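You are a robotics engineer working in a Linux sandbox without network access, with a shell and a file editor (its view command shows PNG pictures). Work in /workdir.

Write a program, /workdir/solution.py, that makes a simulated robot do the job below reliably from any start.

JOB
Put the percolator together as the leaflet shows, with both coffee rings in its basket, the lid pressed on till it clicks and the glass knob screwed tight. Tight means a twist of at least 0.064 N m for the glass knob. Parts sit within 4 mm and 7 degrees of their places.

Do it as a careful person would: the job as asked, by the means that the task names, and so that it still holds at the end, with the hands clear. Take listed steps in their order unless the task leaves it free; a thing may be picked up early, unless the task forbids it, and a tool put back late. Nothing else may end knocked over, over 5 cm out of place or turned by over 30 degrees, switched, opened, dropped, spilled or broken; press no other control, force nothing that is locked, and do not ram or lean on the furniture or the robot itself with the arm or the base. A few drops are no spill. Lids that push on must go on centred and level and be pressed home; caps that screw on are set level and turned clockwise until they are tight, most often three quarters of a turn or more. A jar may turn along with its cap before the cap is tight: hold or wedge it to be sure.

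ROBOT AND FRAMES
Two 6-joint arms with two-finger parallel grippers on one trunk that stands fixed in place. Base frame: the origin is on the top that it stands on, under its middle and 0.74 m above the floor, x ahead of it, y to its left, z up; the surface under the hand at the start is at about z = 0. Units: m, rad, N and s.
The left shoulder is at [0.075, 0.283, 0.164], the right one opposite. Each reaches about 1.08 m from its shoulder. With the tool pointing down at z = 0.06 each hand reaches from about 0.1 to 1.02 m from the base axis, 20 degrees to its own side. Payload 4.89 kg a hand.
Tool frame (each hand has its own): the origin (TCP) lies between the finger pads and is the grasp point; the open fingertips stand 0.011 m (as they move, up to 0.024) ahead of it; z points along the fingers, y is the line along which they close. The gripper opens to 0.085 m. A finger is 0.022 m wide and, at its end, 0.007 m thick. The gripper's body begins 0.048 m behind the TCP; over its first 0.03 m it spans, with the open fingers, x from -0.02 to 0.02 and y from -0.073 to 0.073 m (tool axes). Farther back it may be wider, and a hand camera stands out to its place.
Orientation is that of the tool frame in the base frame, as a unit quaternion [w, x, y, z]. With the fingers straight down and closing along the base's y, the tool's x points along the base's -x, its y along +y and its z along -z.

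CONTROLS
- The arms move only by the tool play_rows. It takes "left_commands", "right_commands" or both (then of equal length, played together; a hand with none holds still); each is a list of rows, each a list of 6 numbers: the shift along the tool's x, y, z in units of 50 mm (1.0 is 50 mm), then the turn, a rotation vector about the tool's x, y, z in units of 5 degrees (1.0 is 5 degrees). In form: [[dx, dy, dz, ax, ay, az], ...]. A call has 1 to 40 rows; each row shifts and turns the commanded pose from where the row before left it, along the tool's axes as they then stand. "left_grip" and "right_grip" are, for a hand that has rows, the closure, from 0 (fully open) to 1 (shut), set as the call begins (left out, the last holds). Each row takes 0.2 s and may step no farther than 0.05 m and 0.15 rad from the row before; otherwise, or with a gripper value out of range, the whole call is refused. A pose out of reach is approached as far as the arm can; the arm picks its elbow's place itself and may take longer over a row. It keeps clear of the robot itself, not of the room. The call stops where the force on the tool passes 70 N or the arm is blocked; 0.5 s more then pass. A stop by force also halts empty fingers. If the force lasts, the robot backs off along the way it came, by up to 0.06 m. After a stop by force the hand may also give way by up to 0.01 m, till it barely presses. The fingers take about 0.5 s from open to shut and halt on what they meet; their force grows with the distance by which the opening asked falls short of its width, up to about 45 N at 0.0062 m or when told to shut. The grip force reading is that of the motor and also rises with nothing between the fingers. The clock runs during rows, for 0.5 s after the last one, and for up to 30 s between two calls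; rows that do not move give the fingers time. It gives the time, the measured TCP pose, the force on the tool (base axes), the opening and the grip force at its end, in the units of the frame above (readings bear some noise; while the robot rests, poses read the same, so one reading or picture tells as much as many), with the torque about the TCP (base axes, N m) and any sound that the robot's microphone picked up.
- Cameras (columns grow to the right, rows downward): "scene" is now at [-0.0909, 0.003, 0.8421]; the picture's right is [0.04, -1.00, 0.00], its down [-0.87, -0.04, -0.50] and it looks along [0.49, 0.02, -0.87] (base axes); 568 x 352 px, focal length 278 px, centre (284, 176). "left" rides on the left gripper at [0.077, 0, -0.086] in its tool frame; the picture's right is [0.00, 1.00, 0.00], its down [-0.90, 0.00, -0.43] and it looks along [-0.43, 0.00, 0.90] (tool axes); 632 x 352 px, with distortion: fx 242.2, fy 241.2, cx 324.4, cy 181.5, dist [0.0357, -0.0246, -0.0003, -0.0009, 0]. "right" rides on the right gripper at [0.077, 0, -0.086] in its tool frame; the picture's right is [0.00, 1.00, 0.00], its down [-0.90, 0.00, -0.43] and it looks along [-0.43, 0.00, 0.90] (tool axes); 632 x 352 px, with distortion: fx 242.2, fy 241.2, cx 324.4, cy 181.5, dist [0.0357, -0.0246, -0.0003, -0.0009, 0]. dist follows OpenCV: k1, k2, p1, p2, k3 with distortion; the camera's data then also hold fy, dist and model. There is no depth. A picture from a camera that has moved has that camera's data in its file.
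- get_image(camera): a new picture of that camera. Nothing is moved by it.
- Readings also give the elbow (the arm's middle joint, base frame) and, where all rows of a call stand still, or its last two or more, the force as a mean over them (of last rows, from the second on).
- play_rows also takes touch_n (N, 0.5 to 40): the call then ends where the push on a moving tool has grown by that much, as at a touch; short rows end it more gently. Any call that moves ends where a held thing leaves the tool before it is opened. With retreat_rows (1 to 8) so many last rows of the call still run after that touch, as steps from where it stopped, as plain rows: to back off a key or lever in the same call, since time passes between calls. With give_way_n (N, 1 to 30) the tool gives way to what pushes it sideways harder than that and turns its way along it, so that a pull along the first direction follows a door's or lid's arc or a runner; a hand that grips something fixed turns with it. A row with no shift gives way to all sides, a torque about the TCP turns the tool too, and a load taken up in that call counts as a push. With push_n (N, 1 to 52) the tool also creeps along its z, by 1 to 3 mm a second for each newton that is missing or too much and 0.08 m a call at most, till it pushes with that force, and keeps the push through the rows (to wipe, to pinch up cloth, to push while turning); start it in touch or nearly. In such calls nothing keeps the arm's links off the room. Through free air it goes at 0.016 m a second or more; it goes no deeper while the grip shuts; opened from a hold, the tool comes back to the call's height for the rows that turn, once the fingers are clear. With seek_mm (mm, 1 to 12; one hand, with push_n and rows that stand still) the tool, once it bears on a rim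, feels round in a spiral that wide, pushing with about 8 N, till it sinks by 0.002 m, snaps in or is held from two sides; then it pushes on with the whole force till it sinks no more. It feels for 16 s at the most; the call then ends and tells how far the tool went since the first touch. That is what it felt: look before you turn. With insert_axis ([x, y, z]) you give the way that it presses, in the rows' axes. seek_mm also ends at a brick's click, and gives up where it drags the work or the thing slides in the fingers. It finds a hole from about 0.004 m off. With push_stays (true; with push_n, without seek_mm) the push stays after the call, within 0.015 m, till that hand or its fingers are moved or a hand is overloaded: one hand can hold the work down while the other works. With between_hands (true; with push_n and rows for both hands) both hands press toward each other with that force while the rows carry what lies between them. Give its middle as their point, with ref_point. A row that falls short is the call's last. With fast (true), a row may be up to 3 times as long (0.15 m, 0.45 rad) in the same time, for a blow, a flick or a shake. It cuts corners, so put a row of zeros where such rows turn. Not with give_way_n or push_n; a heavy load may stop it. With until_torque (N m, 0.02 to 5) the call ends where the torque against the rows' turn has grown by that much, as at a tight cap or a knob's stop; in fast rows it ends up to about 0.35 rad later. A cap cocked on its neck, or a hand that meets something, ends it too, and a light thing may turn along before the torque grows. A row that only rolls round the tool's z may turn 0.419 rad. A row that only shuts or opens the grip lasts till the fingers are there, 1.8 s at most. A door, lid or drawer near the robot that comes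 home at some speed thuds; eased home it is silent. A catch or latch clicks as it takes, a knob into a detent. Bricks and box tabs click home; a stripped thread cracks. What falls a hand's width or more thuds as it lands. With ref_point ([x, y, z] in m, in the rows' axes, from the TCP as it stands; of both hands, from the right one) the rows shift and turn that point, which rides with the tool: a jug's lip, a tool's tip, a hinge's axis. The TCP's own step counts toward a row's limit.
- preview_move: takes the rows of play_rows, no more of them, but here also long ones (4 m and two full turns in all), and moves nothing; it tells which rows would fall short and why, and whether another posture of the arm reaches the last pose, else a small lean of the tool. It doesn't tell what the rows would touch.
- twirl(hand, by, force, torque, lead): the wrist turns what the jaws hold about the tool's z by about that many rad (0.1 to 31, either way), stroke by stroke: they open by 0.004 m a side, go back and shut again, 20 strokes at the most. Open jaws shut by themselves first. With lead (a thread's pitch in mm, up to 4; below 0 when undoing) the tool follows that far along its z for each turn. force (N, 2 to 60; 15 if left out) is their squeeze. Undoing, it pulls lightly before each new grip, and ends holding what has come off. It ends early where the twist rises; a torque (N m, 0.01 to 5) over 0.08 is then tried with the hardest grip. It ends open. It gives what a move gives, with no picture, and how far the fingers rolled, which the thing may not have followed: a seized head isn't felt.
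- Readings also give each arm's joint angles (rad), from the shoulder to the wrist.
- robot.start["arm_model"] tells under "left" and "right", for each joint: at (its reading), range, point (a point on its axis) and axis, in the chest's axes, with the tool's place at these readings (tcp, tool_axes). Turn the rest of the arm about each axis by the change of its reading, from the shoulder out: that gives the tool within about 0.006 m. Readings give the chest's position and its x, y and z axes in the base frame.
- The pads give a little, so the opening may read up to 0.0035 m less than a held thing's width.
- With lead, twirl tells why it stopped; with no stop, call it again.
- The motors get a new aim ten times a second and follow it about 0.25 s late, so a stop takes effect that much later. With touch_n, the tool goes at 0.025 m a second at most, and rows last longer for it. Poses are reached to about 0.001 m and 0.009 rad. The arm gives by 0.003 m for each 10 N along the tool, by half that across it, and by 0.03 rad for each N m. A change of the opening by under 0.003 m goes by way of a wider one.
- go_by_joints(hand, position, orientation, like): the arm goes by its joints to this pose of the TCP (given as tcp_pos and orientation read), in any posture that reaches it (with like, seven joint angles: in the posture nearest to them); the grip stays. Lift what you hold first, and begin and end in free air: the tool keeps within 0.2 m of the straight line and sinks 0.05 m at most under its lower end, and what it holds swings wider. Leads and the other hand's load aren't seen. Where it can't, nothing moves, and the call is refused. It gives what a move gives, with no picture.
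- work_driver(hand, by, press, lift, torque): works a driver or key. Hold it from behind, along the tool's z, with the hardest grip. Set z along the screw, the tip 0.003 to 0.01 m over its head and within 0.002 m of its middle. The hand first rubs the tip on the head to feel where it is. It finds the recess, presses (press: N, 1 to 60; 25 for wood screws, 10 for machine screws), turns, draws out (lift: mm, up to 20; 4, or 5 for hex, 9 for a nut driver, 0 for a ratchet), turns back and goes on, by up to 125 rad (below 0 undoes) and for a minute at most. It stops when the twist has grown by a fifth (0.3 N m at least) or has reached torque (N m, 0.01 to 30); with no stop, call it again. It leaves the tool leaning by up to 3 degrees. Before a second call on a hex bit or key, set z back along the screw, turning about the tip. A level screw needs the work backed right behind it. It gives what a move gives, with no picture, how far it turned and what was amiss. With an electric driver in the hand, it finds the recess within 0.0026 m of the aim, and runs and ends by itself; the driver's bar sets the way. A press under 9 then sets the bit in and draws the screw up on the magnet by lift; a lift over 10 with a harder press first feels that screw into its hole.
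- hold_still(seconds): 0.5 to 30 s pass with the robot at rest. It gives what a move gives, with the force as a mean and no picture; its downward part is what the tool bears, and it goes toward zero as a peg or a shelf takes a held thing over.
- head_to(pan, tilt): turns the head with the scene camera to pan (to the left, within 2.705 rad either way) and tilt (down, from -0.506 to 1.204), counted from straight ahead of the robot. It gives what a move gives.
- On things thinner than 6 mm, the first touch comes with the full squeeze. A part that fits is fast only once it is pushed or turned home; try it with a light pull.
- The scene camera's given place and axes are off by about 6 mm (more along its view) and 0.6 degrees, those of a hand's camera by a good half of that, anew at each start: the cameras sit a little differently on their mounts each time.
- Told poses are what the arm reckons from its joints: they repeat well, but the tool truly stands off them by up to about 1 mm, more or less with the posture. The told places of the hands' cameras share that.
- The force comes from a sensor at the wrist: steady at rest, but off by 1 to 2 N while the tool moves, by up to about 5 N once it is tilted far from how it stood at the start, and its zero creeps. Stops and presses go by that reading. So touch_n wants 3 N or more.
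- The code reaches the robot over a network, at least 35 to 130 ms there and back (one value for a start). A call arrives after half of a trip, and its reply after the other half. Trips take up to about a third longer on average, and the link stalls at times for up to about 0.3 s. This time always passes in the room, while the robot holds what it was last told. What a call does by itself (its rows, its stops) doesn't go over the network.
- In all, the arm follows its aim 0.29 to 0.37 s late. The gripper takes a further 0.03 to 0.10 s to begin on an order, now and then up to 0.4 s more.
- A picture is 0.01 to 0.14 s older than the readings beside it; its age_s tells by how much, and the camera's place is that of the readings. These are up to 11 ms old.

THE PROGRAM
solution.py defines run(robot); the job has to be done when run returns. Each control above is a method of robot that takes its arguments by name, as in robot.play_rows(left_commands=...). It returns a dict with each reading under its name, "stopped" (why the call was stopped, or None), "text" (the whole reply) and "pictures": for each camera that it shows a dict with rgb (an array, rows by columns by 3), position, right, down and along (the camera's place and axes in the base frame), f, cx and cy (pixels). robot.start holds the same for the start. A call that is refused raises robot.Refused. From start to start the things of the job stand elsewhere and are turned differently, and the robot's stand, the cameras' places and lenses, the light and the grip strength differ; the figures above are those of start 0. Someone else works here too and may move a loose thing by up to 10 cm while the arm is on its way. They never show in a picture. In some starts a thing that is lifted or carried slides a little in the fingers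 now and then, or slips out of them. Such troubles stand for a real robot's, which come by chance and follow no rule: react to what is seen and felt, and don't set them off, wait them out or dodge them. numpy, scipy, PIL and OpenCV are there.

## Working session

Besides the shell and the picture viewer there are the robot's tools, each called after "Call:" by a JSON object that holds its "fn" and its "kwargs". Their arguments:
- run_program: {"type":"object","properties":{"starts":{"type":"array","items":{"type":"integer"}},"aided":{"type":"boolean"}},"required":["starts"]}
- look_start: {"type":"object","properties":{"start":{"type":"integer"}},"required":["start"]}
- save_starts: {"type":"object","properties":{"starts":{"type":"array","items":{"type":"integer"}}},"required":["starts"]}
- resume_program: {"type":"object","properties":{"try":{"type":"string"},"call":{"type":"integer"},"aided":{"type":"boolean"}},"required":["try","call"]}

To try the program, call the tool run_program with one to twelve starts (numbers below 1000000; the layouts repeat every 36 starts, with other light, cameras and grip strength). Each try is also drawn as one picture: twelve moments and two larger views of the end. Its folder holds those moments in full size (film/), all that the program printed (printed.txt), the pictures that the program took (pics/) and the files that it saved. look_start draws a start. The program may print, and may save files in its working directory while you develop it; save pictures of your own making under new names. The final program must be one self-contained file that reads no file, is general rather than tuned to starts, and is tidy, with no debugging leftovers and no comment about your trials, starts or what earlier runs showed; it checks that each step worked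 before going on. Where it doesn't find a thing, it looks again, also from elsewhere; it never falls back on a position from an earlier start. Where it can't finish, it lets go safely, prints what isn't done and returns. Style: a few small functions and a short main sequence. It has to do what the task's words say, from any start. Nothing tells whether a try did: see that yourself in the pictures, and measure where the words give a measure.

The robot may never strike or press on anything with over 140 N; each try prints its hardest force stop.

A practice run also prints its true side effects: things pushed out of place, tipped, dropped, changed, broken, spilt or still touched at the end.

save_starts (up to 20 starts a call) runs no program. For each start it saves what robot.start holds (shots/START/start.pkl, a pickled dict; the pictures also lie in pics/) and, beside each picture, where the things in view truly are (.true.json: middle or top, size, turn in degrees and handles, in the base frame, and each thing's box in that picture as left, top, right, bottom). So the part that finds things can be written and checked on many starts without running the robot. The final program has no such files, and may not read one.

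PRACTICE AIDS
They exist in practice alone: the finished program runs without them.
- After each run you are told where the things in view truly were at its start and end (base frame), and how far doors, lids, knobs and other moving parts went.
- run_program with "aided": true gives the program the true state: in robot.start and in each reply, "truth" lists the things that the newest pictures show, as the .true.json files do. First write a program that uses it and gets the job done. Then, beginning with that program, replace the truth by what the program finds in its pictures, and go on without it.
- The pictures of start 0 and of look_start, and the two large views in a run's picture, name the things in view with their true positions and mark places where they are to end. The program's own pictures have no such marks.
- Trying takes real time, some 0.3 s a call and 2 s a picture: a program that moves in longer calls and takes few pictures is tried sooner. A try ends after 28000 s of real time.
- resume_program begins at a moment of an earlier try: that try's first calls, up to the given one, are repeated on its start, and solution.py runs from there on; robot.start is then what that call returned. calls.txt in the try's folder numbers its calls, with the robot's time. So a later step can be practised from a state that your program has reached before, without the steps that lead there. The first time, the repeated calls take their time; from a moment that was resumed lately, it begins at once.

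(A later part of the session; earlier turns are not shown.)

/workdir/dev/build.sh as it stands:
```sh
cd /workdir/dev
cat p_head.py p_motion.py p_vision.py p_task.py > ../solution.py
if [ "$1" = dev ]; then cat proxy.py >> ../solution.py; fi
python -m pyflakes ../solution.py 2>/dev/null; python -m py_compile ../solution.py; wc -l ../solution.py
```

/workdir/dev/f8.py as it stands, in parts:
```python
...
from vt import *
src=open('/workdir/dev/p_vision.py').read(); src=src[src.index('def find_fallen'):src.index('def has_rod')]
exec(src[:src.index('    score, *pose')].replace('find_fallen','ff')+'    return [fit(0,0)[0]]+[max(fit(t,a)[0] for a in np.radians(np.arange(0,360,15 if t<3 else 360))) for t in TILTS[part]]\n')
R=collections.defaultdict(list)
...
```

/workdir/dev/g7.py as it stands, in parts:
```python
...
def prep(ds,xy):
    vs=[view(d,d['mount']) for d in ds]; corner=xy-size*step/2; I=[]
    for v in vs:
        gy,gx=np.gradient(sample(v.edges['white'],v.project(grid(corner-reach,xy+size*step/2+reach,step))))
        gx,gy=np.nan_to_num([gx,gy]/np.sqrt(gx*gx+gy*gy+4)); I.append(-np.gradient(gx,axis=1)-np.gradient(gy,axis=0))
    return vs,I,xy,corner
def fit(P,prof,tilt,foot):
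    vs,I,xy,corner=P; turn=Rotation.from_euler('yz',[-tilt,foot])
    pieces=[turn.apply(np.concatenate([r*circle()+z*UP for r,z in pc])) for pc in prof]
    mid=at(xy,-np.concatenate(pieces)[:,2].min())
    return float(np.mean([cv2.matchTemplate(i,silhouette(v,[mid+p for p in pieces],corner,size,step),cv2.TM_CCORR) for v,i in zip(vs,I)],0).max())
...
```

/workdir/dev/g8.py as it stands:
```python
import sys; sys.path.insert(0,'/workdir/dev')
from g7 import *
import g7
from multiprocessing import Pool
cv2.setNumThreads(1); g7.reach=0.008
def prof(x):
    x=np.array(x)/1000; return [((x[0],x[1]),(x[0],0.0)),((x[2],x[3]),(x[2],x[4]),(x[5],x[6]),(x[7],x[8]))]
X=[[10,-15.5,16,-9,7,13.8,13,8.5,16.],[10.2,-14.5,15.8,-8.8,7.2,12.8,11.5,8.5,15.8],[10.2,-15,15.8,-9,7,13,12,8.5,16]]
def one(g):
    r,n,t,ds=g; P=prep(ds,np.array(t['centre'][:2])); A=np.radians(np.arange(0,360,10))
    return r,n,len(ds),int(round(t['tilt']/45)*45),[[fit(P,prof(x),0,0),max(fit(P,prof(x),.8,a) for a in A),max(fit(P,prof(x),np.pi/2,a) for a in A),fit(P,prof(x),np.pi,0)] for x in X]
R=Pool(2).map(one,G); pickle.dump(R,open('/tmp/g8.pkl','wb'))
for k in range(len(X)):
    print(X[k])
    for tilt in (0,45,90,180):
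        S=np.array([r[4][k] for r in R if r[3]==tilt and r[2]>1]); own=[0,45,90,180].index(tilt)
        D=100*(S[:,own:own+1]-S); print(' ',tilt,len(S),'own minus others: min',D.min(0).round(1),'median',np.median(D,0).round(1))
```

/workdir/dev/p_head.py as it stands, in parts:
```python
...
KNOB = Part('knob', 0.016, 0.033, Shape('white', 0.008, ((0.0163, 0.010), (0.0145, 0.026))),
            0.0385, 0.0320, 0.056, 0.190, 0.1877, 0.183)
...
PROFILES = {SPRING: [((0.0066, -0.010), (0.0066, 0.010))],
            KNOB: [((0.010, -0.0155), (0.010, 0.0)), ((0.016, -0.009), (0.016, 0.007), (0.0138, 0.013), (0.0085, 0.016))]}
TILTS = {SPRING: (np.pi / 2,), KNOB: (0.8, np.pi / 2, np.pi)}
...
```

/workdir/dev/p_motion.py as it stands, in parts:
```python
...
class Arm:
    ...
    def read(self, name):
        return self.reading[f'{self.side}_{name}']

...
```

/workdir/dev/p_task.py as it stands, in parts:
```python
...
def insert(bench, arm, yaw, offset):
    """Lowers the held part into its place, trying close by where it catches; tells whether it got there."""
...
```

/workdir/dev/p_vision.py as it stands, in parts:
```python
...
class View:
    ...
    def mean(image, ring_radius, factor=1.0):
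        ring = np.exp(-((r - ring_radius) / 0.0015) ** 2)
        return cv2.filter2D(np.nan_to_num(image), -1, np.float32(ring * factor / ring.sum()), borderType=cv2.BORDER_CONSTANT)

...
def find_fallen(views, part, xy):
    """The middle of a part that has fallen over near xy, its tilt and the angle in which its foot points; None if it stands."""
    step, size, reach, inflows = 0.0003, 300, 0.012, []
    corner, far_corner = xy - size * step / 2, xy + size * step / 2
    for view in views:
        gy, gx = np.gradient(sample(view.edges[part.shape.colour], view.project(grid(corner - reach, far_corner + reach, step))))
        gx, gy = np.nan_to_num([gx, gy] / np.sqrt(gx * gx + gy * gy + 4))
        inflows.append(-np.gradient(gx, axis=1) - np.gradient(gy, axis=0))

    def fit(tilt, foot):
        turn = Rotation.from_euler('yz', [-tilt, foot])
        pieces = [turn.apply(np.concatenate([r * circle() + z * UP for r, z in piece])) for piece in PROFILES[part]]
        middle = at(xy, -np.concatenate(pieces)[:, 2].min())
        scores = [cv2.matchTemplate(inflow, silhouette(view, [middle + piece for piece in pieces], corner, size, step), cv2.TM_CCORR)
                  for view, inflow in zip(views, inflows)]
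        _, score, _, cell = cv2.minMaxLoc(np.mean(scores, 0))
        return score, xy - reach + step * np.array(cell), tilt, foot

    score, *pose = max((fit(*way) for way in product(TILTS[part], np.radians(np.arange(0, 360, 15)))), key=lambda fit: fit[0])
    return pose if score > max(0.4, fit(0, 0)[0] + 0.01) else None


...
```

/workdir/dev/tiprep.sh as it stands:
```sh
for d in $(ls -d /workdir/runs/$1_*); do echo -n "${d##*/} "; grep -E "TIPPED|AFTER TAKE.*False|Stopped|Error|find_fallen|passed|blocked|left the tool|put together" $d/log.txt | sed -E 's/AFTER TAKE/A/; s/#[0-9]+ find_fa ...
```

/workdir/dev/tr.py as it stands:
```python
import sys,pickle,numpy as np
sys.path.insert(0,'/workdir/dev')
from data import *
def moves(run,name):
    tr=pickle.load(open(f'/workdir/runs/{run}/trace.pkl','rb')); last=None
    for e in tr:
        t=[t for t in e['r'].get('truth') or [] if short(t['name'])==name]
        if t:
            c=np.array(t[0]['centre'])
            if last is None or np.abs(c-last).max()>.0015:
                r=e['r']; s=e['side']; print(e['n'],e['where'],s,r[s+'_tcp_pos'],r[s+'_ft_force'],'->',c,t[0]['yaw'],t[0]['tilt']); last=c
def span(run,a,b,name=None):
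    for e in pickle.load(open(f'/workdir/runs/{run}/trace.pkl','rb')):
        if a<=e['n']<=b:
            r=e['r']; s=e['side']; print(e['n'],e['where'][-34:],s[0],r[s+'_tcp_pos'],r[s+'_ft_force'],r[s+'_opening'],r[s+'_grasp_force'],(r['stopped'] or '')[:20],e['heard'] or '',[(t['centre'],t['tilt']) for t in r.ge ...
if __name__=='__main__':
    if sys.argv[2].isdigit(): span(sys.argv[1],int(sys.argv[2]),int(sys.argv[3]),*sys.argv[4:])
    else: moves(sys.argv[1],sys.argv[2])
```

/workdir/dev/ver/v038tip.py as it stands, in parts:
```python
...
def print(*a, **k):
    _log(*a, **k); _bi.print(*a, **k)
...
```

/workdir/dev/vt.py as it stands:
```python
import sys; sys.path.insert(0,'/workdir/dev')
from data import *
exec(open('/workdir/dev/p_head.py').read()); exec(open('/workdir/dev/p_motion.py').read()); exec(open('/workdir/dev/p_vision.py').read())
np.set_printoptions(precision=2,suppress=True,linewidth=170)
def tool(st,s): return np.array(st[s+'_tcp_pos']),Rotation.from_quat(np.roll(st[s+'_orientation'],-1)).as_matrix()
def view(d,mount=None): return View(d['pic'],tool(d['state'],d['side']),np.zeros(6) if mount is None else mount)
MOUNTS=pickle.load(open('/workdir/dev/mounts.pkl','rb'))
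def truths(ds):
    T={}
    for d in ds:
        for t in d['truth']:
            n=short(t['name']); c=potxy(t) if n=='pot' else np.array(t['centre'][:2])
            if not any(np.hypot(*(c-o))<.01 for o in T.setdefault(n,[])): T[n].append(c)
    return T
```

```bash
cd /workdir && cat > dev/g9.py <<'E'
import sys; sys.path.insert(0,'/workdir/dev')
from g7 import *
import g7
cv2.setNumThreads(2); g7.reach=0.007
def prof(x):
    x=np.array(x)/1000; return [((x[9],-.0155),(x[0],x[1]),(x[0],0.0)),((x[2],x[3]),(x[2],x[4]),(x[5],x[6]),(x[7],x[8]))]
x=np.array([10.2,-14.5,15.8,-9,7,13,12,8.5,16,8])
L=collections.defaultdict(list)
for r,n,t,ds in G:
    k=int(round(t['tilt']/45)*45)
    if len(ds)>2 and len(L[k])<7:
        P=prep(ds,np.array(t['centre'][:2])); tilt={0:0,45:.8,90:np.pi/2,180:np.pi}[k]
        a=0 if k in(0,180) else max(np.radians(np.arange(0,360,10)),key=lambda a:fit(P,prof(x),tilt,a))
        if k in (45,90): a=max(a+np.radians([-6,-3,0,3,6]),key=lambda a:fit(P,prof(x),tilt,a))
        L[k].append((P,tilt,a))
def f(x,show=False):
    m=[np.mean([fit(P,prof(x),t,a) for P,t,a in L[k]]) for k in sorted(L)]
    if show: print(x,np.round(m,3).tolist(),flush=True)
    return np.mean(m)
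best=f(x,1)
for d in (1,.5,.5,.25,.25):
    for i in range(10):
        for s in (d,-d):
            y=x.copy(); y[i]+=s; v=f(y)
            if v>best: x,best=y,v; break
    f(x,1)
E
timeout 575 python dev/g9.py
```

```text
[ 10.2 -14.5  15.8  -9.    7.   13.   12.    8.5  16.    8. ] [0.753, 0.735, 0.697, 0.802]
[  9.2 -14.5  15.8  -9.    6.   14.   12.    7.5  16.    8. ] [0.783, 0.73, 0.703, 0.803]
[  9.7 -14.   15.8  -9.    5.5  14.   11.5   8.   16.5   8.5] [0.78, 0.736, 0.696, 0.817]
[  9.7 -13.5  15.8  -8.5   5.   14.   12.    7.5  17.    8. ] [0.788, 0.739, 0.697, 0.82]
[  9.95 -13.25  15.55  -8.75   4.75  14.    12.     7.25  17.     8.  ] [0.796, 0.742, 0.696, 0.818]
[  9.95 -13.    15.55  -8.75   4.5   14.    12.     7.    17.     8.  ] [0.796, 0.742, 0.696, 0.818]
```

```bash
cd /workdir && python - <<'E'
s=open('dev/g8.py').read()
s=s.replace("return [((x[0],x[1]),(x[0],0.0)),","return [((x[9],-.0155),(x[0],x[1]),(x[0],0.0)),")
import re
s=re.sub(r"X=\[\[.*\n","X=[[10,-13,15.6,-8.8,4.6,14,12,7.2,17,8],[10,-13.5,15.8,-8.8,5.5,13.6,12,7.5,16.6,8]]\n",s)
s=s.replace("if r[3]==tilt and r[2]>1]); own","if r[3]==tilt]); own")
s+="""        print('     worst',np.sort(np.delete(D,own,1).min(1))[:6].round(1))
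"""
open('dev/g8.py','w').write(s)
E
timeout 575 python dev/g8.py
```

```text
[10, -13, 15.6, -8.8, 4.6, 14, 12, 7.2, 17, 8]
  0 28 own minus others: min [ 0.  13.4 10.4  3.8] median [ 0.  22.8 18.1  9.3]
     worst [3.8 4.9 5.  5.2 5.8 6.1]
  45 16 own minus others: min [10.5  0.   8.2  7. ] median [18.2  0.  12.6 12.6]
     worst [7.  8.2 8.5 8.6 8.6 8.9]
  90 18 own minus others: min [ 0.3  0.4  0.  -0.6] median [5.3 8.2 0.  5. ]
     worst [-0.6 -0.5  0.4  0.5  0.7  1.1]
  180 6 own minus others: min [ 6.8 15.5 17.3  0. ] median [11.  16.6 19.3  0. ]
     worst [ 6.8  7.7 10.7 11.3 13.1 13.9]
[10, -13.5, 15.8, -8.8, 5.5, 13.6, 12, 7.5, 16.6, 8]
  0 28 own minus others: min [ 0.  10.7  9.5  2.9] median [ 0.  20.  15.   8.4]
     worst [2.9 3.2 3.8 3.9 4.2 5.8]
  45 16 own minus others: min [9.7 0.  7.1 5.4] median [17.1  0.  12.7 11.7]
     worst [5.4 6.4 6.7 7.3 8.  8.2]
  90 18 own minus others: min [ 0.2  0.9  0.  -0.1] median [5.7 8.6 0.  5.6]
     worst [-0.1  0.2  0.7  0.9  1.1  1.5]
  180 6 own minus others: min [ 7.  13.7 14.7  0. ] median [11.6 14.2 17.   0. ]
     worst [ 7.  10.1 11.  12.3 13.2 13.7]
```

```bash
cd /workdir && python - <<'E'
s=open('/workdir/dev/p_head.py').read()
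old="""            KNOB: [((0.010, -0.0155), (0.010, 0.0)), ((0.016, -0.009), (0.016, 0.007), (0.0138, 0.013), (0.0085, 0.016))]}"""
new="""            KNOB: [((0.008, -0.0155), (0.010, -0.013), (0.010, 0.0)),
                   ((0.0156, -0.0088), (0.0156, 0.0046), (0.014, 0.012), (0.0072, 0.017))]}"""
assert old in s; open('/workdir/dev/p_head.py','w').write(s.replace(old,new))
s=open('/workdir/dev/p_vision.py').read()
old="""        return score, xy - reach + step * np.array(cell), tilt, foot
"""
new="""        faint_edges = 0.03 * np.sin(tilt) ** 2
        return score + faint_edges, xy - reach + step * np.array(cell), tilt, foot
"""
assert old in s; s=s.replace(old,new)
s=s.replace("np.arange(0, 360, 15)))), key","np.arange(0, 360, 10)))), key").replace("max(0.4, fit(0, 0)[0] + 0.01)","max(0.4, fit(0, 0)[0])")
open('/workdir/dev/p_vision.py','w').write(s)
E
sed -i 's/360,15 if/360,10 if/' dev/f8.py; timeout 500 python dev/f8.py 039 040 041; sh dev/build.sh dev && cat dev/tip2.py >> solution.py && python -m py_compile solution.py
```

```text
('knob', 0) 18 views [ 0  0  1  2 15] stand 0.66..0.90 -0.244..-0.118 -0.201..-0.074 -0.122..-0.035
[-6.39 -6.22 -5.15 -4.91 -3.54]
('knob', 45) 12 views [0 0 2 1 9] stand 0.54..0.69 0.122..0.266 -0.027..0.127 0.006..0.076
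('knob', 90) 15 views [ 0  2  0  1 12] stand 0.52..0.74 -0.072..0.070 0.033..0.118 -0.046..0.044
('knob', 180) 5 views [0 0 1 2 2] stand 0.58..0.81 -0.061..-0.009 -0.067..-0.030 0.077..0.139
('spring', 0) 26 views [ 0  1  1  5 19] stand 0.41..0.88 -0.388..-0.018
('spring', 90) 35 views [ 0  8  8  7 12] stand 0.02..0.75 0.025..0.505
1048 ../solution.py
```

Call:
{"fn": "run_program", "kwargs": {"starts": [14,1,3,8,12,19,21,27], "aided": true}}

```text
start 14: the program ran to its end; ended at 1071 s after 655 calls; force stops 0; side effects: none; picture: runs/042_start14/film.png
truly, at the start (base frame, m): percolator pot middle [0.217, 0.042, 0.08], turned 59.0 degrees; pump stem middle [0.191, 0.254, 0.084], turned 91.0 degrees; coffee basket middle [0.338, 0.263, 0.027], turned 26.0 degrees; coffee filter ring middle [0.408, 0.018, 0.011], turned 95.0 degrees; coffee filter ring middle [0.243, 0.443, 0.011], turned -149.0 degrees; spreader plate middle [0.398, -0.323, 0.011], turned 63.0 degrees; percolator lid middle [0.322, -0.168, 0.019], turned -108.0 degrees; glass knob middle [0.176, -0.166, 0.016], turned 62.0 degrees; percolator leaflet middle [0.624, 0.068, 0.133], turned -99.0 degrees
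truly, at the end (base frame, m): percolator pot middle [0.217, 0.043, 0.08], turned 58.0 degrees; percolator lid middle [0.21, 0.031, 0.171], turned 179.0 degrees; glass knob middle [0.21, 0.031, 0.199], turned -18.0 degrees; percolator leaflet middle [0.624, 0.068, 0.133], turned -99.0 degrees
The percolator is put together.

start 1: the program ran to its end; ended at 1182 s after 719 calls; force stops 0; side effects: none; picture: runs/042_start1/film.png
truly, at the start (base frame, m): percolator pot middle [0.309, 0.099, 0.08], turned 16.0 degrees; pump stem middle [0.355, 0.255, 0.084], turned 175.0 degrees; basket spring middle [0.254, 0.422, 0.01], turned 63.0 degrees; coffee basket middle [0.476, 0.256, 0.027], turned 22.0 degrees; coffee filter ring middle [0.432, 0.443, 0.011], turned 1.0 degrees; spreader plate middle [0.181, -0.293, 0.011], turned 67.0 degrees; percolator lid middle [0.368, -0.281, 0.019], turned 122.0 degrees; glass knob middle [0.252, -0.159, 0.016], turned -173.0 degrees; percolator leaflet middle [0.602, -0.041, 0.133], turned -84.0 degrees
truly, at the end (base frame, m): percolator pot middle [0.308, 0.099, 0.08], turned 14.0 degrees; percolator lid middle [0.294, 0.096, 0.171], turned 42.0 degrees; glass knob middle [0.294, 0.096, 0.199], turned -90.0 degrees; percolator leaflet middle [0.602, -0.041, 0.133], turned -84.0 degrees
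truly, parts that move: brown gift box left inner wall turns from 90 (shut) to 0 (open) degrees: 0 at the start, 0 to 0 on the way, 0 at the end
The percolator is put together.

start 3: the program ran to its end; ended at 950 s after 567 calls; force stops 0; side effects: none; picture: runs/042_start3/film.png
truly, at the start (base frame, m): percolator pot middle [0.226, -0.046, 0.08], turned 179.0 degrees; pump stem middle [0.121, 0.159, 0.084], turned 125.0 degrees; basket spring middle [0.394, 0.185, 0.01], turned -38.0 degrees; coffee basket middle [0.341, 0.291, 0.027], turned -91.0 degrees; coffee filter ring middle [0.457, -0.013, 0.011], turned 179.0 degrees; coffee filter ring middle [0.2, 0.361, 0.011], turned -138.0 degrees; spreader plate middle [0.295, -0.231, 0.011], turned -55.0 degrees; percolator lid middle [0.443, -0.237, 0.019], turned 158.0 degrees; glass knob middle [0.194, -0.226, 0.016], turned 117.0 degrees; percolator leaflet middle [0.648, 0.04, 0.133], turned -86.0 degrees
truly, at the end (base frame, m): percolator pot middle [0.227, -0.044, 0.08], turned 177.0 degrees; percolator lid middle [0.242, -0.044, 0.171], turned 115.0 degrees; glass knob middle [0.242, -0.044, 0.199], turned 95.0 degrees
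The percolator is put together.

start 8: the program ran to its end; ended at 1003 s after 606 calls; force stops 0; side effects: none; picture: runs/042_start8/film.png
truly, at the start (base frame, m): percolator pot middle [0.294, -0.042, 0.08], turned 132.0 degrees; pump stem middle [0.296, 0.151, 0.084], turned 92.0 degrees; basket spring middle [0.356, 0.223, 0.01], turned 155.0 degrees; coffee basket middle [0.218, 0.389, 0.027], turned -135.0 degrees; coffee filter ring middle [0.43, 0.16, 0.011], turned -34.0 degrees; coffee filter ring middle [0.129, 0.156, 0.011], turned 159.0 degrees; spreader plate middle [0.262, -0.239, 0.011], turned -118.0 degrees; percolator lid middle [0.417, -0.39, 0.019], turned -41.0 degrees; glass knob middle [0.372, -0.215, 0.016], turned -120.0 degrees; percolator leaflet middle [0.652, -0.046, 0.133], turned -88.0 degrees
truly, at the end (base frame, m): percolator pot middle [0.295, -0.04, 0.08], turned 131.0 degrees; percolator lid middle [0.305, -0.051, 0.171], turned -90.0 degrees; glass knob middle [0.305, -0.051, 0.199], turned 17.0 degrees
The percolator is put together.

start 12: the program ran to its end; ended at 998 s after 591 calls; force stops 0; side effects: none; picture: runs/042_start12/film.png
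truly, at the start (base frame, m): percolator pot middle [0.318, -0.056, 0.08], turned 136.0 degrees; pump stem middle [0.323, 0.147, 0.084], turned 82.0 degrees; coffee basket middle [0.474, 0.312, 0.027], turned -110.0 degrees; coffee filter ring middle [0.248, 0.272, 0.011], turned 76.0 degrees; coffee filter ring middle [0.14, 0.283, 0.011], turned -150.0 degrees; spreader plate middle [0.213, -0.268, 0.011], turned 11.0 degrees; percolator lid middle [0.46, -0.422, 0.019], turned -59.0 degrees; glass knob middle [0.13, -0.157, 0.016], turned -148.0 degrees; percolator leaflet middle [0.597, -0.033, 0.133], turned -105.0 degrees
truly, at the end (base frame, m): percolator pot middle [0.32, -0.055, 0.08], turned 132.0 degrees; percolator lid middle [0.33, -0.066, 0.171], turned -117.0 degrees; glass knob middle [0.33, -0.066, 0.199], turned 164.0 degrees; percolator leaflet middle [0.597, -0.033, 0.133], turned -105.0 degrees
The percolator is put together.

start 19: the program ran to its end; ended at 1061 s after 652 calls; force stops 0; side effects: none; picture: runs/042_start19/film.png
truly, at the start (base frame, m): percolator pot middle [0.162, -0.059, 0.08], turned 83.0 degrees; pump stem middle [0.336, 0.051, 0.084], turned -134.0 degrees; coffee basket middle [0.462, 0.243, 0.027], turned -41.0 degrees; coffee filter ring middle [0.323, -0.081, 0.011], turned -53.0 degrees; coffee filter ring middle [0.302, 0.291, 0.011], turned 166.0 degrees; spreader plate middle [0.276, -0.301, 0.011], turned 3.0 degrees; glass knob middle [0.159, -0.229, 0.016], turned 168.0 degrees; percolator leaflet middle [0.617, -0.12, 0.133], turned -81.0 degrees
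truly, at the end (base frame, m): percolator pot middle [0.163, -0.057, 0.08], turned 83.0 degrees; percolator lid middle [0.162, -0.072, 0.171], turned -78.0 degrees; glass knob middle [0.162, -0.072, 0.199], turned -161.0 degrees; percolator leaflet middle [0.617, -0.12, 0.133], turned -81.0 degrees
The percolator is put together.

start 21: the program ran to its end; ended at 1308 s after 797 calls; force stops 0; side effects: none; picture: runs/042_start21/film.png
truly, at the start (base frame, m): percolator pot middle [0.135, -0.125, 0.08], turned -89.0 degrees; pump stem middle [0.211, 0.227, 0.084], turned -163.0 degrees; basket spring middle [0.277, -0.127, 0.01], turned 161.0 degrees; coffee basket middle [0.328, 0.366, 0.027], turned -18.0 degrees; coffee filter ring middle [0.219, 0.356, 0.011], turned 89.0 degrees; coffee filter ring middle [0.357, 0.065, 0.011], turned 57.0 degrees; spreader plate middle [0.233, -0.309, 0.011], turned -122.0 degrees; percolator lid middle [0.565, -0.345, 0.019], turned 24.0 degrees; glass knob middle [0.507, -0.148, 0.016], turned -151.0 degrees; percolator leaflet middle [0.649, -0.002, 0.133], turned -91.0 degrees
truly, at the end (base frame, m): percolator pot middle [0.128, -0.119, 0.08], turned -92.0 degrees; percolator lid middle [0.129, -0.104, 0.171], turned 2.0 degrees; glass knob middle [0.129, -0.104, 0.199], turned -23.0 degrees
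The percolator is put together.

start 27: the program ran to its end; ended at 1222 s after 694 calls; force stops 0; side effects: none; picture: runs/042_start27/film.png
truly, at the start (base frame, m): percolator pot middle [0.204, -0.036, 0.08], turned 109.0 degrees; pump stem middle [0.189, 0.203, 0.084], turned -175.0 degrees; basket spring middle [0.36, 0.061, 0.01], turned -160.0 degrees; coffee basket middle [0.36, 0.304, 0.027], turned 135.0 degrees; coffee filter ring middle [0.383, 0.141, 0.011], turned 89.0 degrees; coffee filter ring middle [0.3, 0.437, 0.011], turned 113.0 degrees; spreader plate middle [0.227, -0.402, 0.011], turned 166.0 degrees; percolator lid middle [0.409, -0.153, 0.019], turned -161.0 degrees; glass knob middle [0.347, -0.298, 0.016], turned -66.0 degrees; percolator leaflet middle [0.609, 0.052, 0.133], turned -90.0 degrees
truly, at the end (base frame, m): percolator pot middle [0.204, -0.034, 0.08], turned 109.0 degrees; percolator lid middle [0.209, -0.048, 0.171], turned 152.0 degrees; glass knob middle [0.209, -0.048, 0.199], turned -174.0 degrees; percolator leaflet middle [0.609, 0.052, 0.133], turned -90.0 degrees
The knob slipped out of the right hand.
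The percolator is put together.
```

```bash
cd /workdir; sh dev/tiprep.sh 042; python dev/tr.py 042_start21 pot | cut -c1-200 | tail -6; for s in 14 1 3 8 12 19 21 27; do python dev/tr.py 042_start$s leaflet | grep -v " 0\.9[0-9]* \| 0\.[6-9][0-9]* *0.133" | wc -l; done
```

```text
042_start1 T spring 0.258 0.402 50.0, 90)|F 1.571, 2.443)|A  spring 0.279 0.48 -30.0, 0)|FNone|FNone|T knob 0.254 -0.135 161.0, 90)|F 1.571, 4.363)|A WRONG knob 0.373 -0.42 84.0, 180)|F 3.142, 0.1745)|A  knob 0.371 -0.42 90.0, 90)|F 1.571, 0)|A  knob 0.37 -0.421 105.0, 0)|FNone|OK|
042_start12 T spring 0.145 -0.023 122.0, 90)|F 1.571, 0.5236)|A  spring 0.3 -0.499 25.0, 180)|FNone|T knob 0.132 -0.159 -149.0, 0)|FNone|OK|
042_start14 T spring 0.14 0.173 -148.0, 90)|F 1.571, 2.094)|A  spring 0.197 0.168 -78.0, 90)|F 1.571, 2.618)|A  spring 0.359 0.419 149.0, 90)|F 1.571, 1.047)|A  spring None|FNone|T knob 0.177 -0.203 -69.0, 90)|F 1.571, 0.3491)|A  knob 0.373 -0.422 -73.0, 0)|FNone|OK|
042_start19 T spring 0.239 0.308 -178.0, 90)|F 1.571, 1.571)|A  spring 0.36 0.42 -1.0, 90)|F 1.571, 1.571)|A  spring 0.359 0.42 2.0, 180)|FNone|T knob 0.161 -0.227 -165.0, 0)|FNone|FNone|OK|
042_start21 T spring 0.266 -0.153 166.0, 90)|F 1.571, 1.396)|A  spring 0.239 -0.101 -175.0, 90)|F 1.571, 1.745)|A  spring 0.361 -0.419 1.0, 90)|F 1.571, 1.571)|A  spring 0.359 -0.44 -93.0, 180)|FNone|T knob 0.535 -0.203 -100.0, 102)|F 0.8, 1.047)|A  knob 0.364 -0.421 -70.0, 90)|F 1.571, 0.3491)|A WRONG knob 0.368 -0.42 15.0, 180)|F 3.142, 0)|A  knob 0.378 -0.42 90.0, 90)|F 1.571, 0)|A  knob 0.372 -0.42 165.0, 0)|FNone|OK|
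042_start27 T spring 0.386 0.064 24.0, 90)|F 1.571, 1.92)|A  spring 0.399 0.42 -45.0, 0)|FNone|T knob 0.352 -0.304 -57.0, 46)|F 0.8, 2.443)|A  knob 0.367 -0.42 165.0, 0)|FNone|SLIP|FNone|OK|
042_start3 T spring 0.4 0.184 -135.0, 90)|F 1.571, 2.443)|A  spring 0.36 0.42 -173.0, 0)|FNone|T knob 0.193 -0.228 83.0, 0)|FNone|FNone|OK|
042_start8 T spring 0.338 0.204 151.0, 90)|F 1.571, 1.047)|A  spring 0.363 0.421 135.0, 0)|FNone|T knob 0.386 -0.187 97.0, 90)|F 1.571, 3.316)|A WRONG knob 0.373 -0.416 24.0, 90)|F 1.571, 1.92)|A  knob 0.368 -0.421 -79.0, 0)|FNone|OK|
1 survey>make_way>park left [0.475, 0.3571, 0.3603] [-0.7, 0.1, -0.5] -> [ 0.135 -0.125  0.08 ] -89.0 0
531 fit_part[lid]>fit_part[lid]>insert>press_lid right [0.1362, -0.1088, 0.1973] [-2.0, -4.1, 21.3] -> [ 0.136 -0.123  0.08 ] -90.0 0
553 fit_part[knob]>_tip>move right [0.4877, -0.1434, 0.0581] [-0.6, 0.6, 0.3] -> [ 0.128 -0.12   0.08 ] -90.0 0
1
1
1
5
1
2
5
2
```

```bash
cd /workdir && sh dev/build.sh && cp solution.py dev/ver/v043final.py; grep -n -i -E "truth|open\(|pickle|debug|trial|start [0-9]|TODO|_log" solution.py; awk '{ if (length($0)>135) print FILENAME": "FNR": "length($0)}' solution.py; grep -c "^def \|^class " solution.py
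```

```text
952 ../solution.py
solution.py: 290: 136
solution.py: 495: 142
62
```

Call:
{"fn": "run_program", "kwargs": {"starts": [300,301,302,303,304,305,306,307,308,309,310,311]}}

```text
start 300: the program ran to its end; ended at 916 s after 502 calls; force stops 0; side effects: none; picture: runs/043_start300/film.png
truly, at the start (base frame, m): percolator pot middle [0.318, -0.056, 0.08], turned 136.0 degrees; pump stem middle [0.323, 0.147, 0.084], turned 82.0 degrees; coffee basket middle [0.474, 0.312, 0.027], turned -110.0 degrees; coffee filter ring middle [0.248, 0.272, 0.011], turned 76.0 degrees; coffee filter ring middle [0.14, 0.283, 0.011], turned -150.0 degrees; spreader plate middle [0.213, -0.268, 0.011], turned 11.0 degrees; percolator lid middle [0.46, -0.422, 0.019], turned -59.0 degrees; glass knob middle [0.13, -0.157, 0.016], turned -148.0 degrees; percolator leaflet middle [0.597, -0.034, 0.133], turned -105.0 degrees
truly, at the end (base frame, m): percolator pot middle [0.318, -0.055, 0.08], turned 136.0 degrees; pump stem middle [0.329, -0.065, 0.088], turned -173.0 degrees; coffee basket middle [0.329, -0.066, 0.115], turned -32.0 degrees; coffee filter ring middle [0.328, -0.066, 0.125], turned -136.0 degrees; coffee filter ring middle [0.328, -0.066, 0.103], turned -72.0 degrees; spreader plate middle [0.329, -0.066, 0.147], turned -95.0 degrees; percolator lid middle [0.328, -0.065, 0.171], turned -104.0 degrees; glass knob middle [0.328, -0.065, 0.199], turned 176.0 degrees; percolator leaflet middle [0.597, -0.034, 0.133], turned -105.0 degrees
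The first ring slipped out of the left hand.
The second ring slipped out of the left hand.
The percolator is put together.

start 301: the program ran to its end; ended at 663 s after 402 calls; force stops 0; side effects: none; picture: runs/043_start301/film.png
truly, at the start (base frame, m): percolator pot middle [0.174, -0.058, 0.08], turned -86.0 degrees; pump stem middle [0.151, 0.178, 0.084], turned 77.0 degrees; basket spring middle [0.501, 0.265, 0.01], turned -177.0 degrees; coffee basket middle [0.251, 0.387, 0.027], turned 127.0 degrees; coffee filter ring middle [0.416, 0.068, 0.011], turned -64.0 degrees; coffee filter ring middle [0.358, 0.277, 0.011], turned -151.0 degrees; percolator lid middle [0.357, -0.158, 0.019], turned -92.0 degrees; glass knob middle [0.434, -0.331, 0.016], turned -167.0 degrees; percolator leaflet middle [0.651, -0.033, 0.133], turned -94.0 degrees
truly, at the end (base frame, m): percolator pot middle [0.174, -0.056, 0.08], turned -87.0 degrees; pump stem middle [0.173, -0.041, 0.088], turned -152.0 degrees; coffee basket middle [0.173, -0.041, 0.115], turned 156.0 degrees; coffee filter ring middle [0.173, -0.042, 0.103], turned -23.0 degrees; coffee filter ring middle [0.173, -0.04, 0.125], turned -76.0 degrees; percolator lid middle [0.173, -0.041, 0.171], turned -133.0 degrees; glass knob middle [0.173, -0.041, 0.199], turned -133.0 degrees
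The percolator is put together.

start 302: the program ran to its end; ended at 661 s after 411 calls; force stops 0; side effects: none; picture: runs/043_start302/film.png
truly, at the start (base frame, m): percolator pot middle [0.217, 0.042, 0.08], turned 59.0 degrees; pump stem middle [0.191, 0.254, 0.084], turned 91.0 degrees; coffee basket middle [0.338, 0.263, 0.027], turned 26.0 degrees; coffee filter ring middle [0.408, 0.018, 0.011], turned 95.0 degrees; coffee filter ring middle [0.243, 0.443, 0.011], turned -149.0 degrees; spreader plate middle [0.398, -0.323, 0.011], turned 63.0 degrees; percolator lid middle [0.322, -0.168, 0.019], turned -108.0 degrees; glass knob middle [0.176, -0.166, 0.016], turned 62.0 degrees; percolator leaflet middle [0.624, 0.068, 0.133], turned -99.0 degrees
truly, at the end (base frame, m): percolator pot middle [0.221, 0.043, 0.08], turned 51.0 degrees; pump stem middle [0.211, 0.031, 0.088], turned -154.0 degrees; coffee basket middle [0.211, 0.031, 0.115], turned 76.0 degrees; coffee filter ring middle [0.211, 0.031, 0.103], turned 123.0 degrees; coffee filter ring middle [0.211, 0.031, 0.125], turned -145.0 degrees; percolator lid middle [0.211, 0.031, 0.171], turned 166.0 degrees; glass knob middle [0.211, 0.031, 0.199], turned 40.0 degrees; percolator leaflet middle [0.624, 0.068, 0.133], turned -99.0 degrees
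The percolator is put together.

start 303: the program ran to its end; ended at 657 s after 383 calls; force stops 0; side effects: none; picture: runs/043_start303/film.png
truly, at the start (base frame, m): percolator pot middle [0.257, -0.02, 0.08], turned 161.0 degrees; pump stem middle [0.062, 0.161, 0.084], turned -51.0 degrees; coffee basket middle [0.271, 0.289, 0.027], turned -70.0 degrees; coffee filter ring middle [0.363, 0.117, 0.011], turned 1.0 degrees; coffee filter ring middle [0.366, 0.412, 0.011], turned 75.0 degrees; spreader plate middle [0.138, -0.281, 0.011], turned 51.0 degrees; percolator lid middle [0.36, -0.243, 0.019], turned 101.0 degrees; glass knob middle [0.416, -0.363, 0.016], turned -170.0 degrees; percolator leaflet middle [0.568, 0.103, 0.133], turned -92.0 degrees
truly, at the end (base frame, m): percolator pot middle [0.258, -0.017, 0.08], turned 159.0 degrees; pump stem middle [0.272, -0.021, 0.088], turned 113.0 degrees; coffee basket middle [0.272, -0.021, 0.115], turned 8.0 degrees; coffee filter ring middle [0.272, -0.023, 0.103], turned 84.0 degrees; coffee filter ring middle [0.272, -0.022, 0.125], turned 128.0 degrees; percolator lid middle [0.272, -0.021, 0.171], turned 32.0 degrees; glass knob middle [0.272, -0.021, 0.199], turned -141.0 degrees; percolator leaflet middle [0.568, 0.103, 0.133], turned -92.0 degrees
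The percolator is put together.

start 304: the program ran to its end; ended at 765 s after 451 calls; force stops 0; side effects: none; picture: runs/043_start304/film.png
truly, at the start (base frame, m): percolator pot middle [0.183, -0.061, 0.08], turned -83.0 degrees; pump stem middle [0.105, 0.124, 0.084], turned 107.0 degrees; coffee basket middle [0.081, 0.234, 0.027], turned -179.0 degrees; coffee filter ring middle [0.295, 0.105, 0.011], turned -17.0 degrees; coffee filter ring middle [0.314, 0.309, 0.011], turned -175.0 degrees; spreader plate middle [0.186, -0.246, 0.011], turned -44.0 degrees; percolator lid middle [0.333, -0.353, 0.019], turned -173.0 degrees; glass knob middle [0.378, -0.104, 0.016], turned 148.0 degrees; percolator leaflet middle [0.596, 0.048, 0.133], turned -86.0 degrees
truly, at the end (base frame, m): percolator pot middle [0.181, -0.059, 0.08], turned -88.0 degrees; pump stem middle [0.18, -0.044, 0.088], turned -108.0 degrees; coffee basket middle [0.181, -0.044, 0.115], turned -43.0 degrees; coffee filter ring middle [0.181, -0.044, 0.103], turned 55.0 degrees; coffee filter ring middle [0.181, -0.044, 0.125], turned -115.0 degrees; spreader plate middle [0.181, -0.044, 0.147], turned -159.0 degrees; percolator lid middle [0.181, -0.044, 0.171], turned 144.0 degrees; glass knob middle [0.181, -0.044, 0.199], turned 153.0 degrees; percolator leaflet middle [0.596, 0.048, 0.133], turned -86.0 degrees
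The percolator is put together.

start 305: the program ran to its end; ended at 657 s after 403 calls; force stops 0; side effects: none; picture: runs/043_start305/film.png
truly, at the start (base frame, m): percolator pot middle [0.354, 0.043, 0.08], turned -92.0 degrees; pump stem middle [0.155, 0.023, 0.084], turned -95.0 degrees; coffee basket middle [0.301, 0.232, 0.027], turned -131.0 degrees; coffee filter ring middle [0.5, 0.462, 0.011], turned -160.0 degrees; spreader plate middle [0.209, -0.107, 0.011], turned 162.0 degrees; percolator lid middle [0.348, -0.153, 0.019], turned 99.0 degrees; glass knob middle [0.429, -0.325, 0.016], turned -8.0 degrees; percolator leaflet middle [0.538, 0.169, 0.133], turned -89.0 degrees
truly, at the end (base frame, m): percolator pot middle [0.354, 0.045, 0.08], turned -92.0 degrees; pump stem middle [0.354, 0.06, 0.088], turned 158.0 degrees; coffee basket middle [0.354, 0.061, 0.115], turned -25.0 degrees; coffee filter ring middle [0.354, 0.06, 0.125], turned -42.0 degrees; coffee filter ring middle [0.354, 0.06, 0.103], turned -16.0 degrees; spreader plate middle [0.353, 0.061, 0.147], turned -40.0 degrees; percolator lid middle [0.354, 0.06, 0.171], turned -13.0 degrees; glass knob middle [0.354, 0.06, 0.199], turned 16.0 degrees; percolator leaflet middle [0.538, 0.169, 0.133], turned -89.0 degrees
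The percolator is put together.

start 306: the program ran to its end; ended at 823 s after 498 calls; force stops 0; side effects: none; picture: runs/043_start306/film.png
truly, at the start (base frame, m): percolator pot middle [0.161, -0.034, 0.08], turned 86.0 degrees; pump stem middle [0.075, 0.132, 0.084], turned -101.0 degrees; coffee basket middle [0.316, 0.353, 0.027], turned 131.0 degrees; coffee filter ring middle [0.364, -0.051, 0.011], turned -127.0 degrees; coffee filter ring middle [0.096, 0.263, 0.011], turned 94.0 degrees; spreader plate middle [0.189, -0.248, 0.011], turned -178.0 degrees; percolator lid middle [0.315, -0.283, 0.019], turned 79.0 degrees; percolator leaflet middle [0.531, 0.103, 0.133], turned -93.0 degrees
truly, at the end (base frame, m): percolator pot middle [0.162, -0.034, 0.08], turned 87.0 degrees; pump stem middle [0.161, -0.048, 0.088], turned 50.0 degrees; coffee basket middle [0.161, -0.049, 0.115], turned -177.0 degrees; coffee filter ring middle [0.161, -0.048, 0.103], turned -140.0 degrees; coffee filter ring middle [0.161, -0.048, 0.125], turned -149.0 degrees; spreader plate middle [0.161, -0.049, 0.147], turned 72.0 degrees; percolator lid middle [0.161, -0.048, 0.171], turned 26.0 degrees; glass knob middle [0.161, -0.048, 0.199], turned -18.0 degrees; percolator leaflet middle [0.531, 0.103, 0.133], turned -93.0 degrees
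The second ring slipped out of the left hand.
The percolator is put together.

start 307: the program ran to its end; ended at 949 s after 562 calls; force stops 0; side effects: none; picture: runs/043_start307/film.png
truly, at the start (base frame, m): percolator pot middle [0.162, -0.059, 0.08], turned 83.0 degrees; pump stem middle [0.336, 0.051, 0.084], turned -134.0 degrees; basket spring middle [0.231, 0.277, 0.01], turned 160.0 degrees; coffee basket middle [0.462, 0.243, 0.027], turned -41.0 degrees; coffee filter ring middle [0.323, -0.081, 0.011], turned -53.0 degrees; coffee filter ring middle [0.302, 0.291, 0.011], turned 166.0 degrees; spreader plate middle [0.276, -0.301, 0.011], turned 3.0 degrees; percolator lid middle [0.211, -0.454, 0.019], turned -69.0 degrees; percolator leaflet middle [0.617, -0.12, 0.133], turned -81.0 degrees
truly, at the end (base frame, m): percolator pot middle [0.166, -0.058, 0.08], turned 75.0 degrees; percolator lid middle [0.162, -0.072, 0.171], turned -95.0 degrees; glass knob middle [0.162, -0.072, 0.199], turned 151.0 degrees; percolator leaflet middle [0.617, -0.12, 0.133], turned -81.0 degrees
The spring slipped out of the left hand.
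The lid slipped out of the right hand.
The percolator is put together.

start 308: the program ran to its end; ended at 984 s after 560 calls; force stops 0; side effects: none; picture: runs/043_start308/film.png
truly, at the start (base frame, m): percolator pot middle [0.272, -0.129, 0.08], turned -168.0 degrees; pump stem middle [0.353, 0.103, 0.084], turned 167.0 degrees; coffee basket middle [0.16, 0.144, 0.027], turned 119.0 degrees; coffee filter ring middle [0.454, 0.183, 0.011], turned 11.0 degrees; coffee filter ring middle [0.341, 0.23, 0.011], turned 40.0 degrees; spreader plate middle [0.45, -0.112, 0.011], turned 153.0 degrees; percolator lid middle [0.357, -0.451, 0.019], turned 166.0 degrees; glass knob middle [0.223, -0.328, 0.016], turned -9.0 degrees; percolator leaflet middle [0.653, 0.025, 0.133], turned -92.0 degrees
truly, at the end (base frame, m): percolator pot middle [0.273, -0.125, 0.08], turned -170.0 degrees; spreader plate middle [0.288, -0.123, 0.147], turned -174.0 degrees; percolator lid middle [0.287, -0.122, 0.171], turned 128.0 degrees; glass knob middle [0.287, -0.122, 0.199], turned 16.0 degrees
The basket slipped out of the left hand.
The basket slipped out of the left hand.
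The percolator is put together.

start 309: the program ran to its end; ended at 739 s after 442 calls; force stops 0; side effects: none; picture: runs/043_start309/film.png
truly, at the start (base frame, m): percolator pot middle [0.135, -0.125, 0.08], turned -89.0 degrees; pump stem middle [0.211, 0.227, 0.084], turned -163.0 degrees; basket spring middle [0.277, -0.127, 0.01], turned 161.0 degrees; coffee basket middle [0.328, 0.366, 0.027], turned -18.0 degrees; coffee filter ring middle [0.219, 0.356, 0.011], turned 89.0 degrees; coffee filter ring middle [0.357, 0.065, 0.011], turned 57.0 degrees; spreader plate middle [0.233, -0.309, 0.011], turned -122.0 degrees; percolator lid middle [0.565, -0.345, 0.019], turned 24.0 degrees; glass knob middle [0.507, -0.148, 0.016], turned -151.0 degrees; percolator leaflet middle [0.649, -0.002, 0.133], turned -91.0 degrees
truly, at the end (base frame, m): percolator pot middle [0.135, -0.122, 0.08], turned -92.0 degrees; percolator lid middle [0.136, -0.108, 0.171], turned -63.0 degrees; glass knob middle [0.136, -0.108, 0.199], turned -132.0 degrees
The percolator is put together.

start 310: the program ran to its end; ended at 792 s after 475 calls; force stops 0; side effects: none; picture: runs/043_start310/film.png
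truly, at the start (base frame, m): percolator pot middle [0.304, -0.019, 0.08], turned -62.0 degrees; pump stem middle [0.194, 0.18, 0.084], turned 77.0 degrees; coffee basket middle [0.4, 0.259, 0.027], turned 98.0 degrees; coffee filter ring middle [0.416, 0.157, 0.011], turned 98.0 degrees; coffee filter ring middle [0.271, 0.459, 0.011], turned -92.0 degrees; spreader plate middle [0.124, -0.121, 0.011], turned 47.0 degrees; percolator lid middle [0.314, -0.349, 0.019], turned 1.0 degrees; percolator leaflet middle [0.578, 0.061, 0.133], turned -93.0 degrees
truly, at the end (base frame, m): percolator pot middle [0.305, -0.019, 0.08], turned -64.0 degrees; pump stem middle [0.299, -0.006, 0.088], turned -144.0 degrees; coffee basket middle [0.299, -0.005, 0.115], turned 158.0 degrees; coffee filter ring middle [0.299, -0.005, 0.125], turned -83.0 degrees; spreader plate middle [0.298, -0.006, 0.147], turned 140.0 degrees; percolator lid middle [0.298, -0.005, 0.171], turned -71.0 degrees; glass knob middle [0.298, -0.005, 0.199], turned -50.0 degrees; percolator leaflet middle [0.578, 0.061, 0.133], turned -93.0 degrees
The spreader slipped out of the right hand.
The percolator is put together.

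start 311: the program ran to its end; ended at 732 s after 451 calls; force stops 0; side effects: none; picture: runs/043_start311/film.png
truly, at the start (base frame, m): percolator pot middle [0.16, 0.089, 0.08], turned -3.0 degrees; pump stem middle [-0.003, 0.232, 0.084], turned 34.0 degrees; basket spring middle [0.252, 0.25, 0.01], turned -89.0 degrees; coffee basket middle [0.437, 0.38, 0.027], turned -142.0 degrees; coffee filter ring middle [0.229, 0.331, 0.011], turned 63.0 degrees; coffee filter ring middle [0.225, 0.438, 0.011], turned 109.0 degrees; spreader plate middle [0.296, -0.176, 0.011], turned -4.0 degrees; percolator lid middle [0.353, 0.005, 0.019], turned -103.0 degrees; percolator leaflet middle [0.59, 0.006, 0.133], turned -91.0 degrees
truly, at the end (base frame, m): percolator pot middle [0.16, 0.09, 0.08], turned -5.0 degrees; pump stem middle [0.147, 0.091, 0.088], turned 142.0 degrees; spreader plate middle [0.146, 0.091, 0.147], turned -92.0 degrees; percolator lid middle [0.145, 0.091, 0.171], turned -61.0 degrees; glass knob middle [0.145, 0.091, 0.199], turned 153.0 degrees
The percolator is put together.
```

View /workdir/runs/043_start307/film.png

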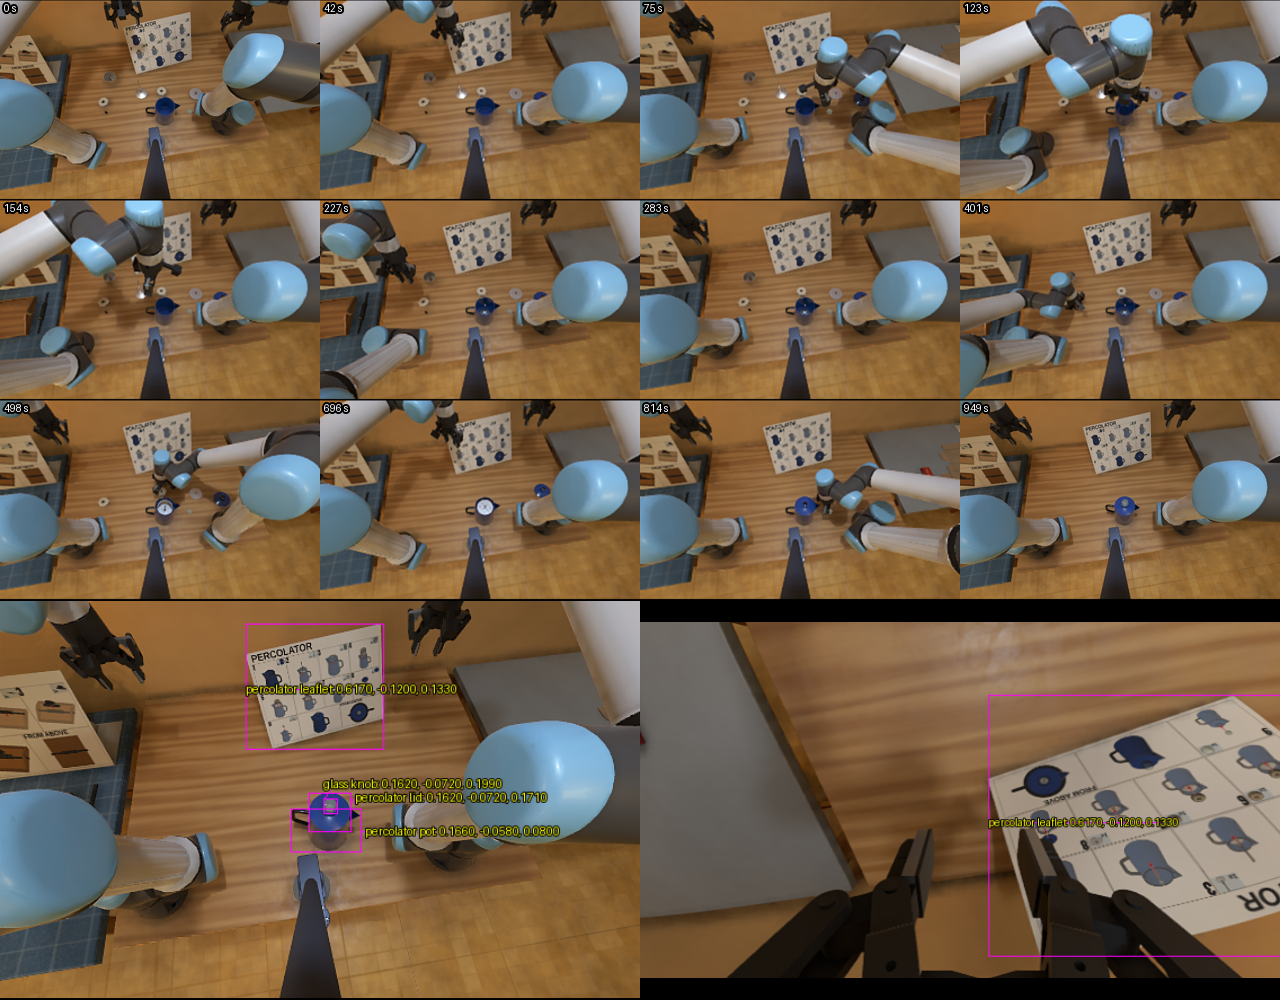

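```bash
cd /workdir; ls runs/043_start307 runs/043_start307/film; ls runs/043_start307/pics | tail -8; ls runs/043_start307/pics | wc -l; sed -n 1,5p runs/043_start307/calls.txt | cut -c1-200; tail -42 runs/043_start307/calls.txt | cut -c1-140
```

```text
runs/043_start307:
calls.txt
film
film.png
pics
printed.txt
solution.py

runs/043_start307/film:
00_0s.png
01_42s.png
02_75s.png
03_123s.png
04_154s.png
05_227s.png
06_283s.png
07_401s.png
08_498s.png
09_696s.png
10_814s.png
11_949s.png
566_right.json
566_right.png
568_right.json
568_right.png
580_right.json
580_right.png
612_right.json
612_right.png
246
1 3.8 s play_rows
2 7.5 s play_rows
3 7.7 s get_image
4 10.3 s play_rows
5 10.5 s get_image
521 855.2 s play_rows
522 856.4 s play_rows
523 857.5 s play_rows
524 859.9 s play_rows
525 861.0 s play_rows
526 862.6 s play_rows
527 862.8 s preview_move
528 870.8 s play_rows
529 871.9 s play_rows
530 872.1 s get_image
531 873.5 s play_rows
532 874.7 s play_rows
533 875.9 s play_rows
534 877.0 s play_rows
535 878.4 s play_rows
536 880.1 s play_rows
537 880.3 s preview_move
538 881.7 s play_rows
539 890.5 s play_rows
540 892.1 s play_rows
541 900.9 s play_rows
542 902.5 s play_rows
543 903.7 s play_rows
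544 904.8 s play_rows
545 906.0 s play_rows
546 907.2 s play_rows
547 908.4 s play_rows
548 910.2 s play_rows
549 911.6 s play_rows
550 918.4 s play_rows
551 920.0 s play_rows
552 921.6 s play_rows
553 923.1 s play_rows
554 924.7 s play_rows
555 926.3 s play_rows
556 927.9 s play_rows
557 929.5 s play_rows
558 930.7 s play_rows
559 932.2 s play_rows
560 940.8 s play_rows
561 941.0 s get_image
562 948.6 s play_rows
```

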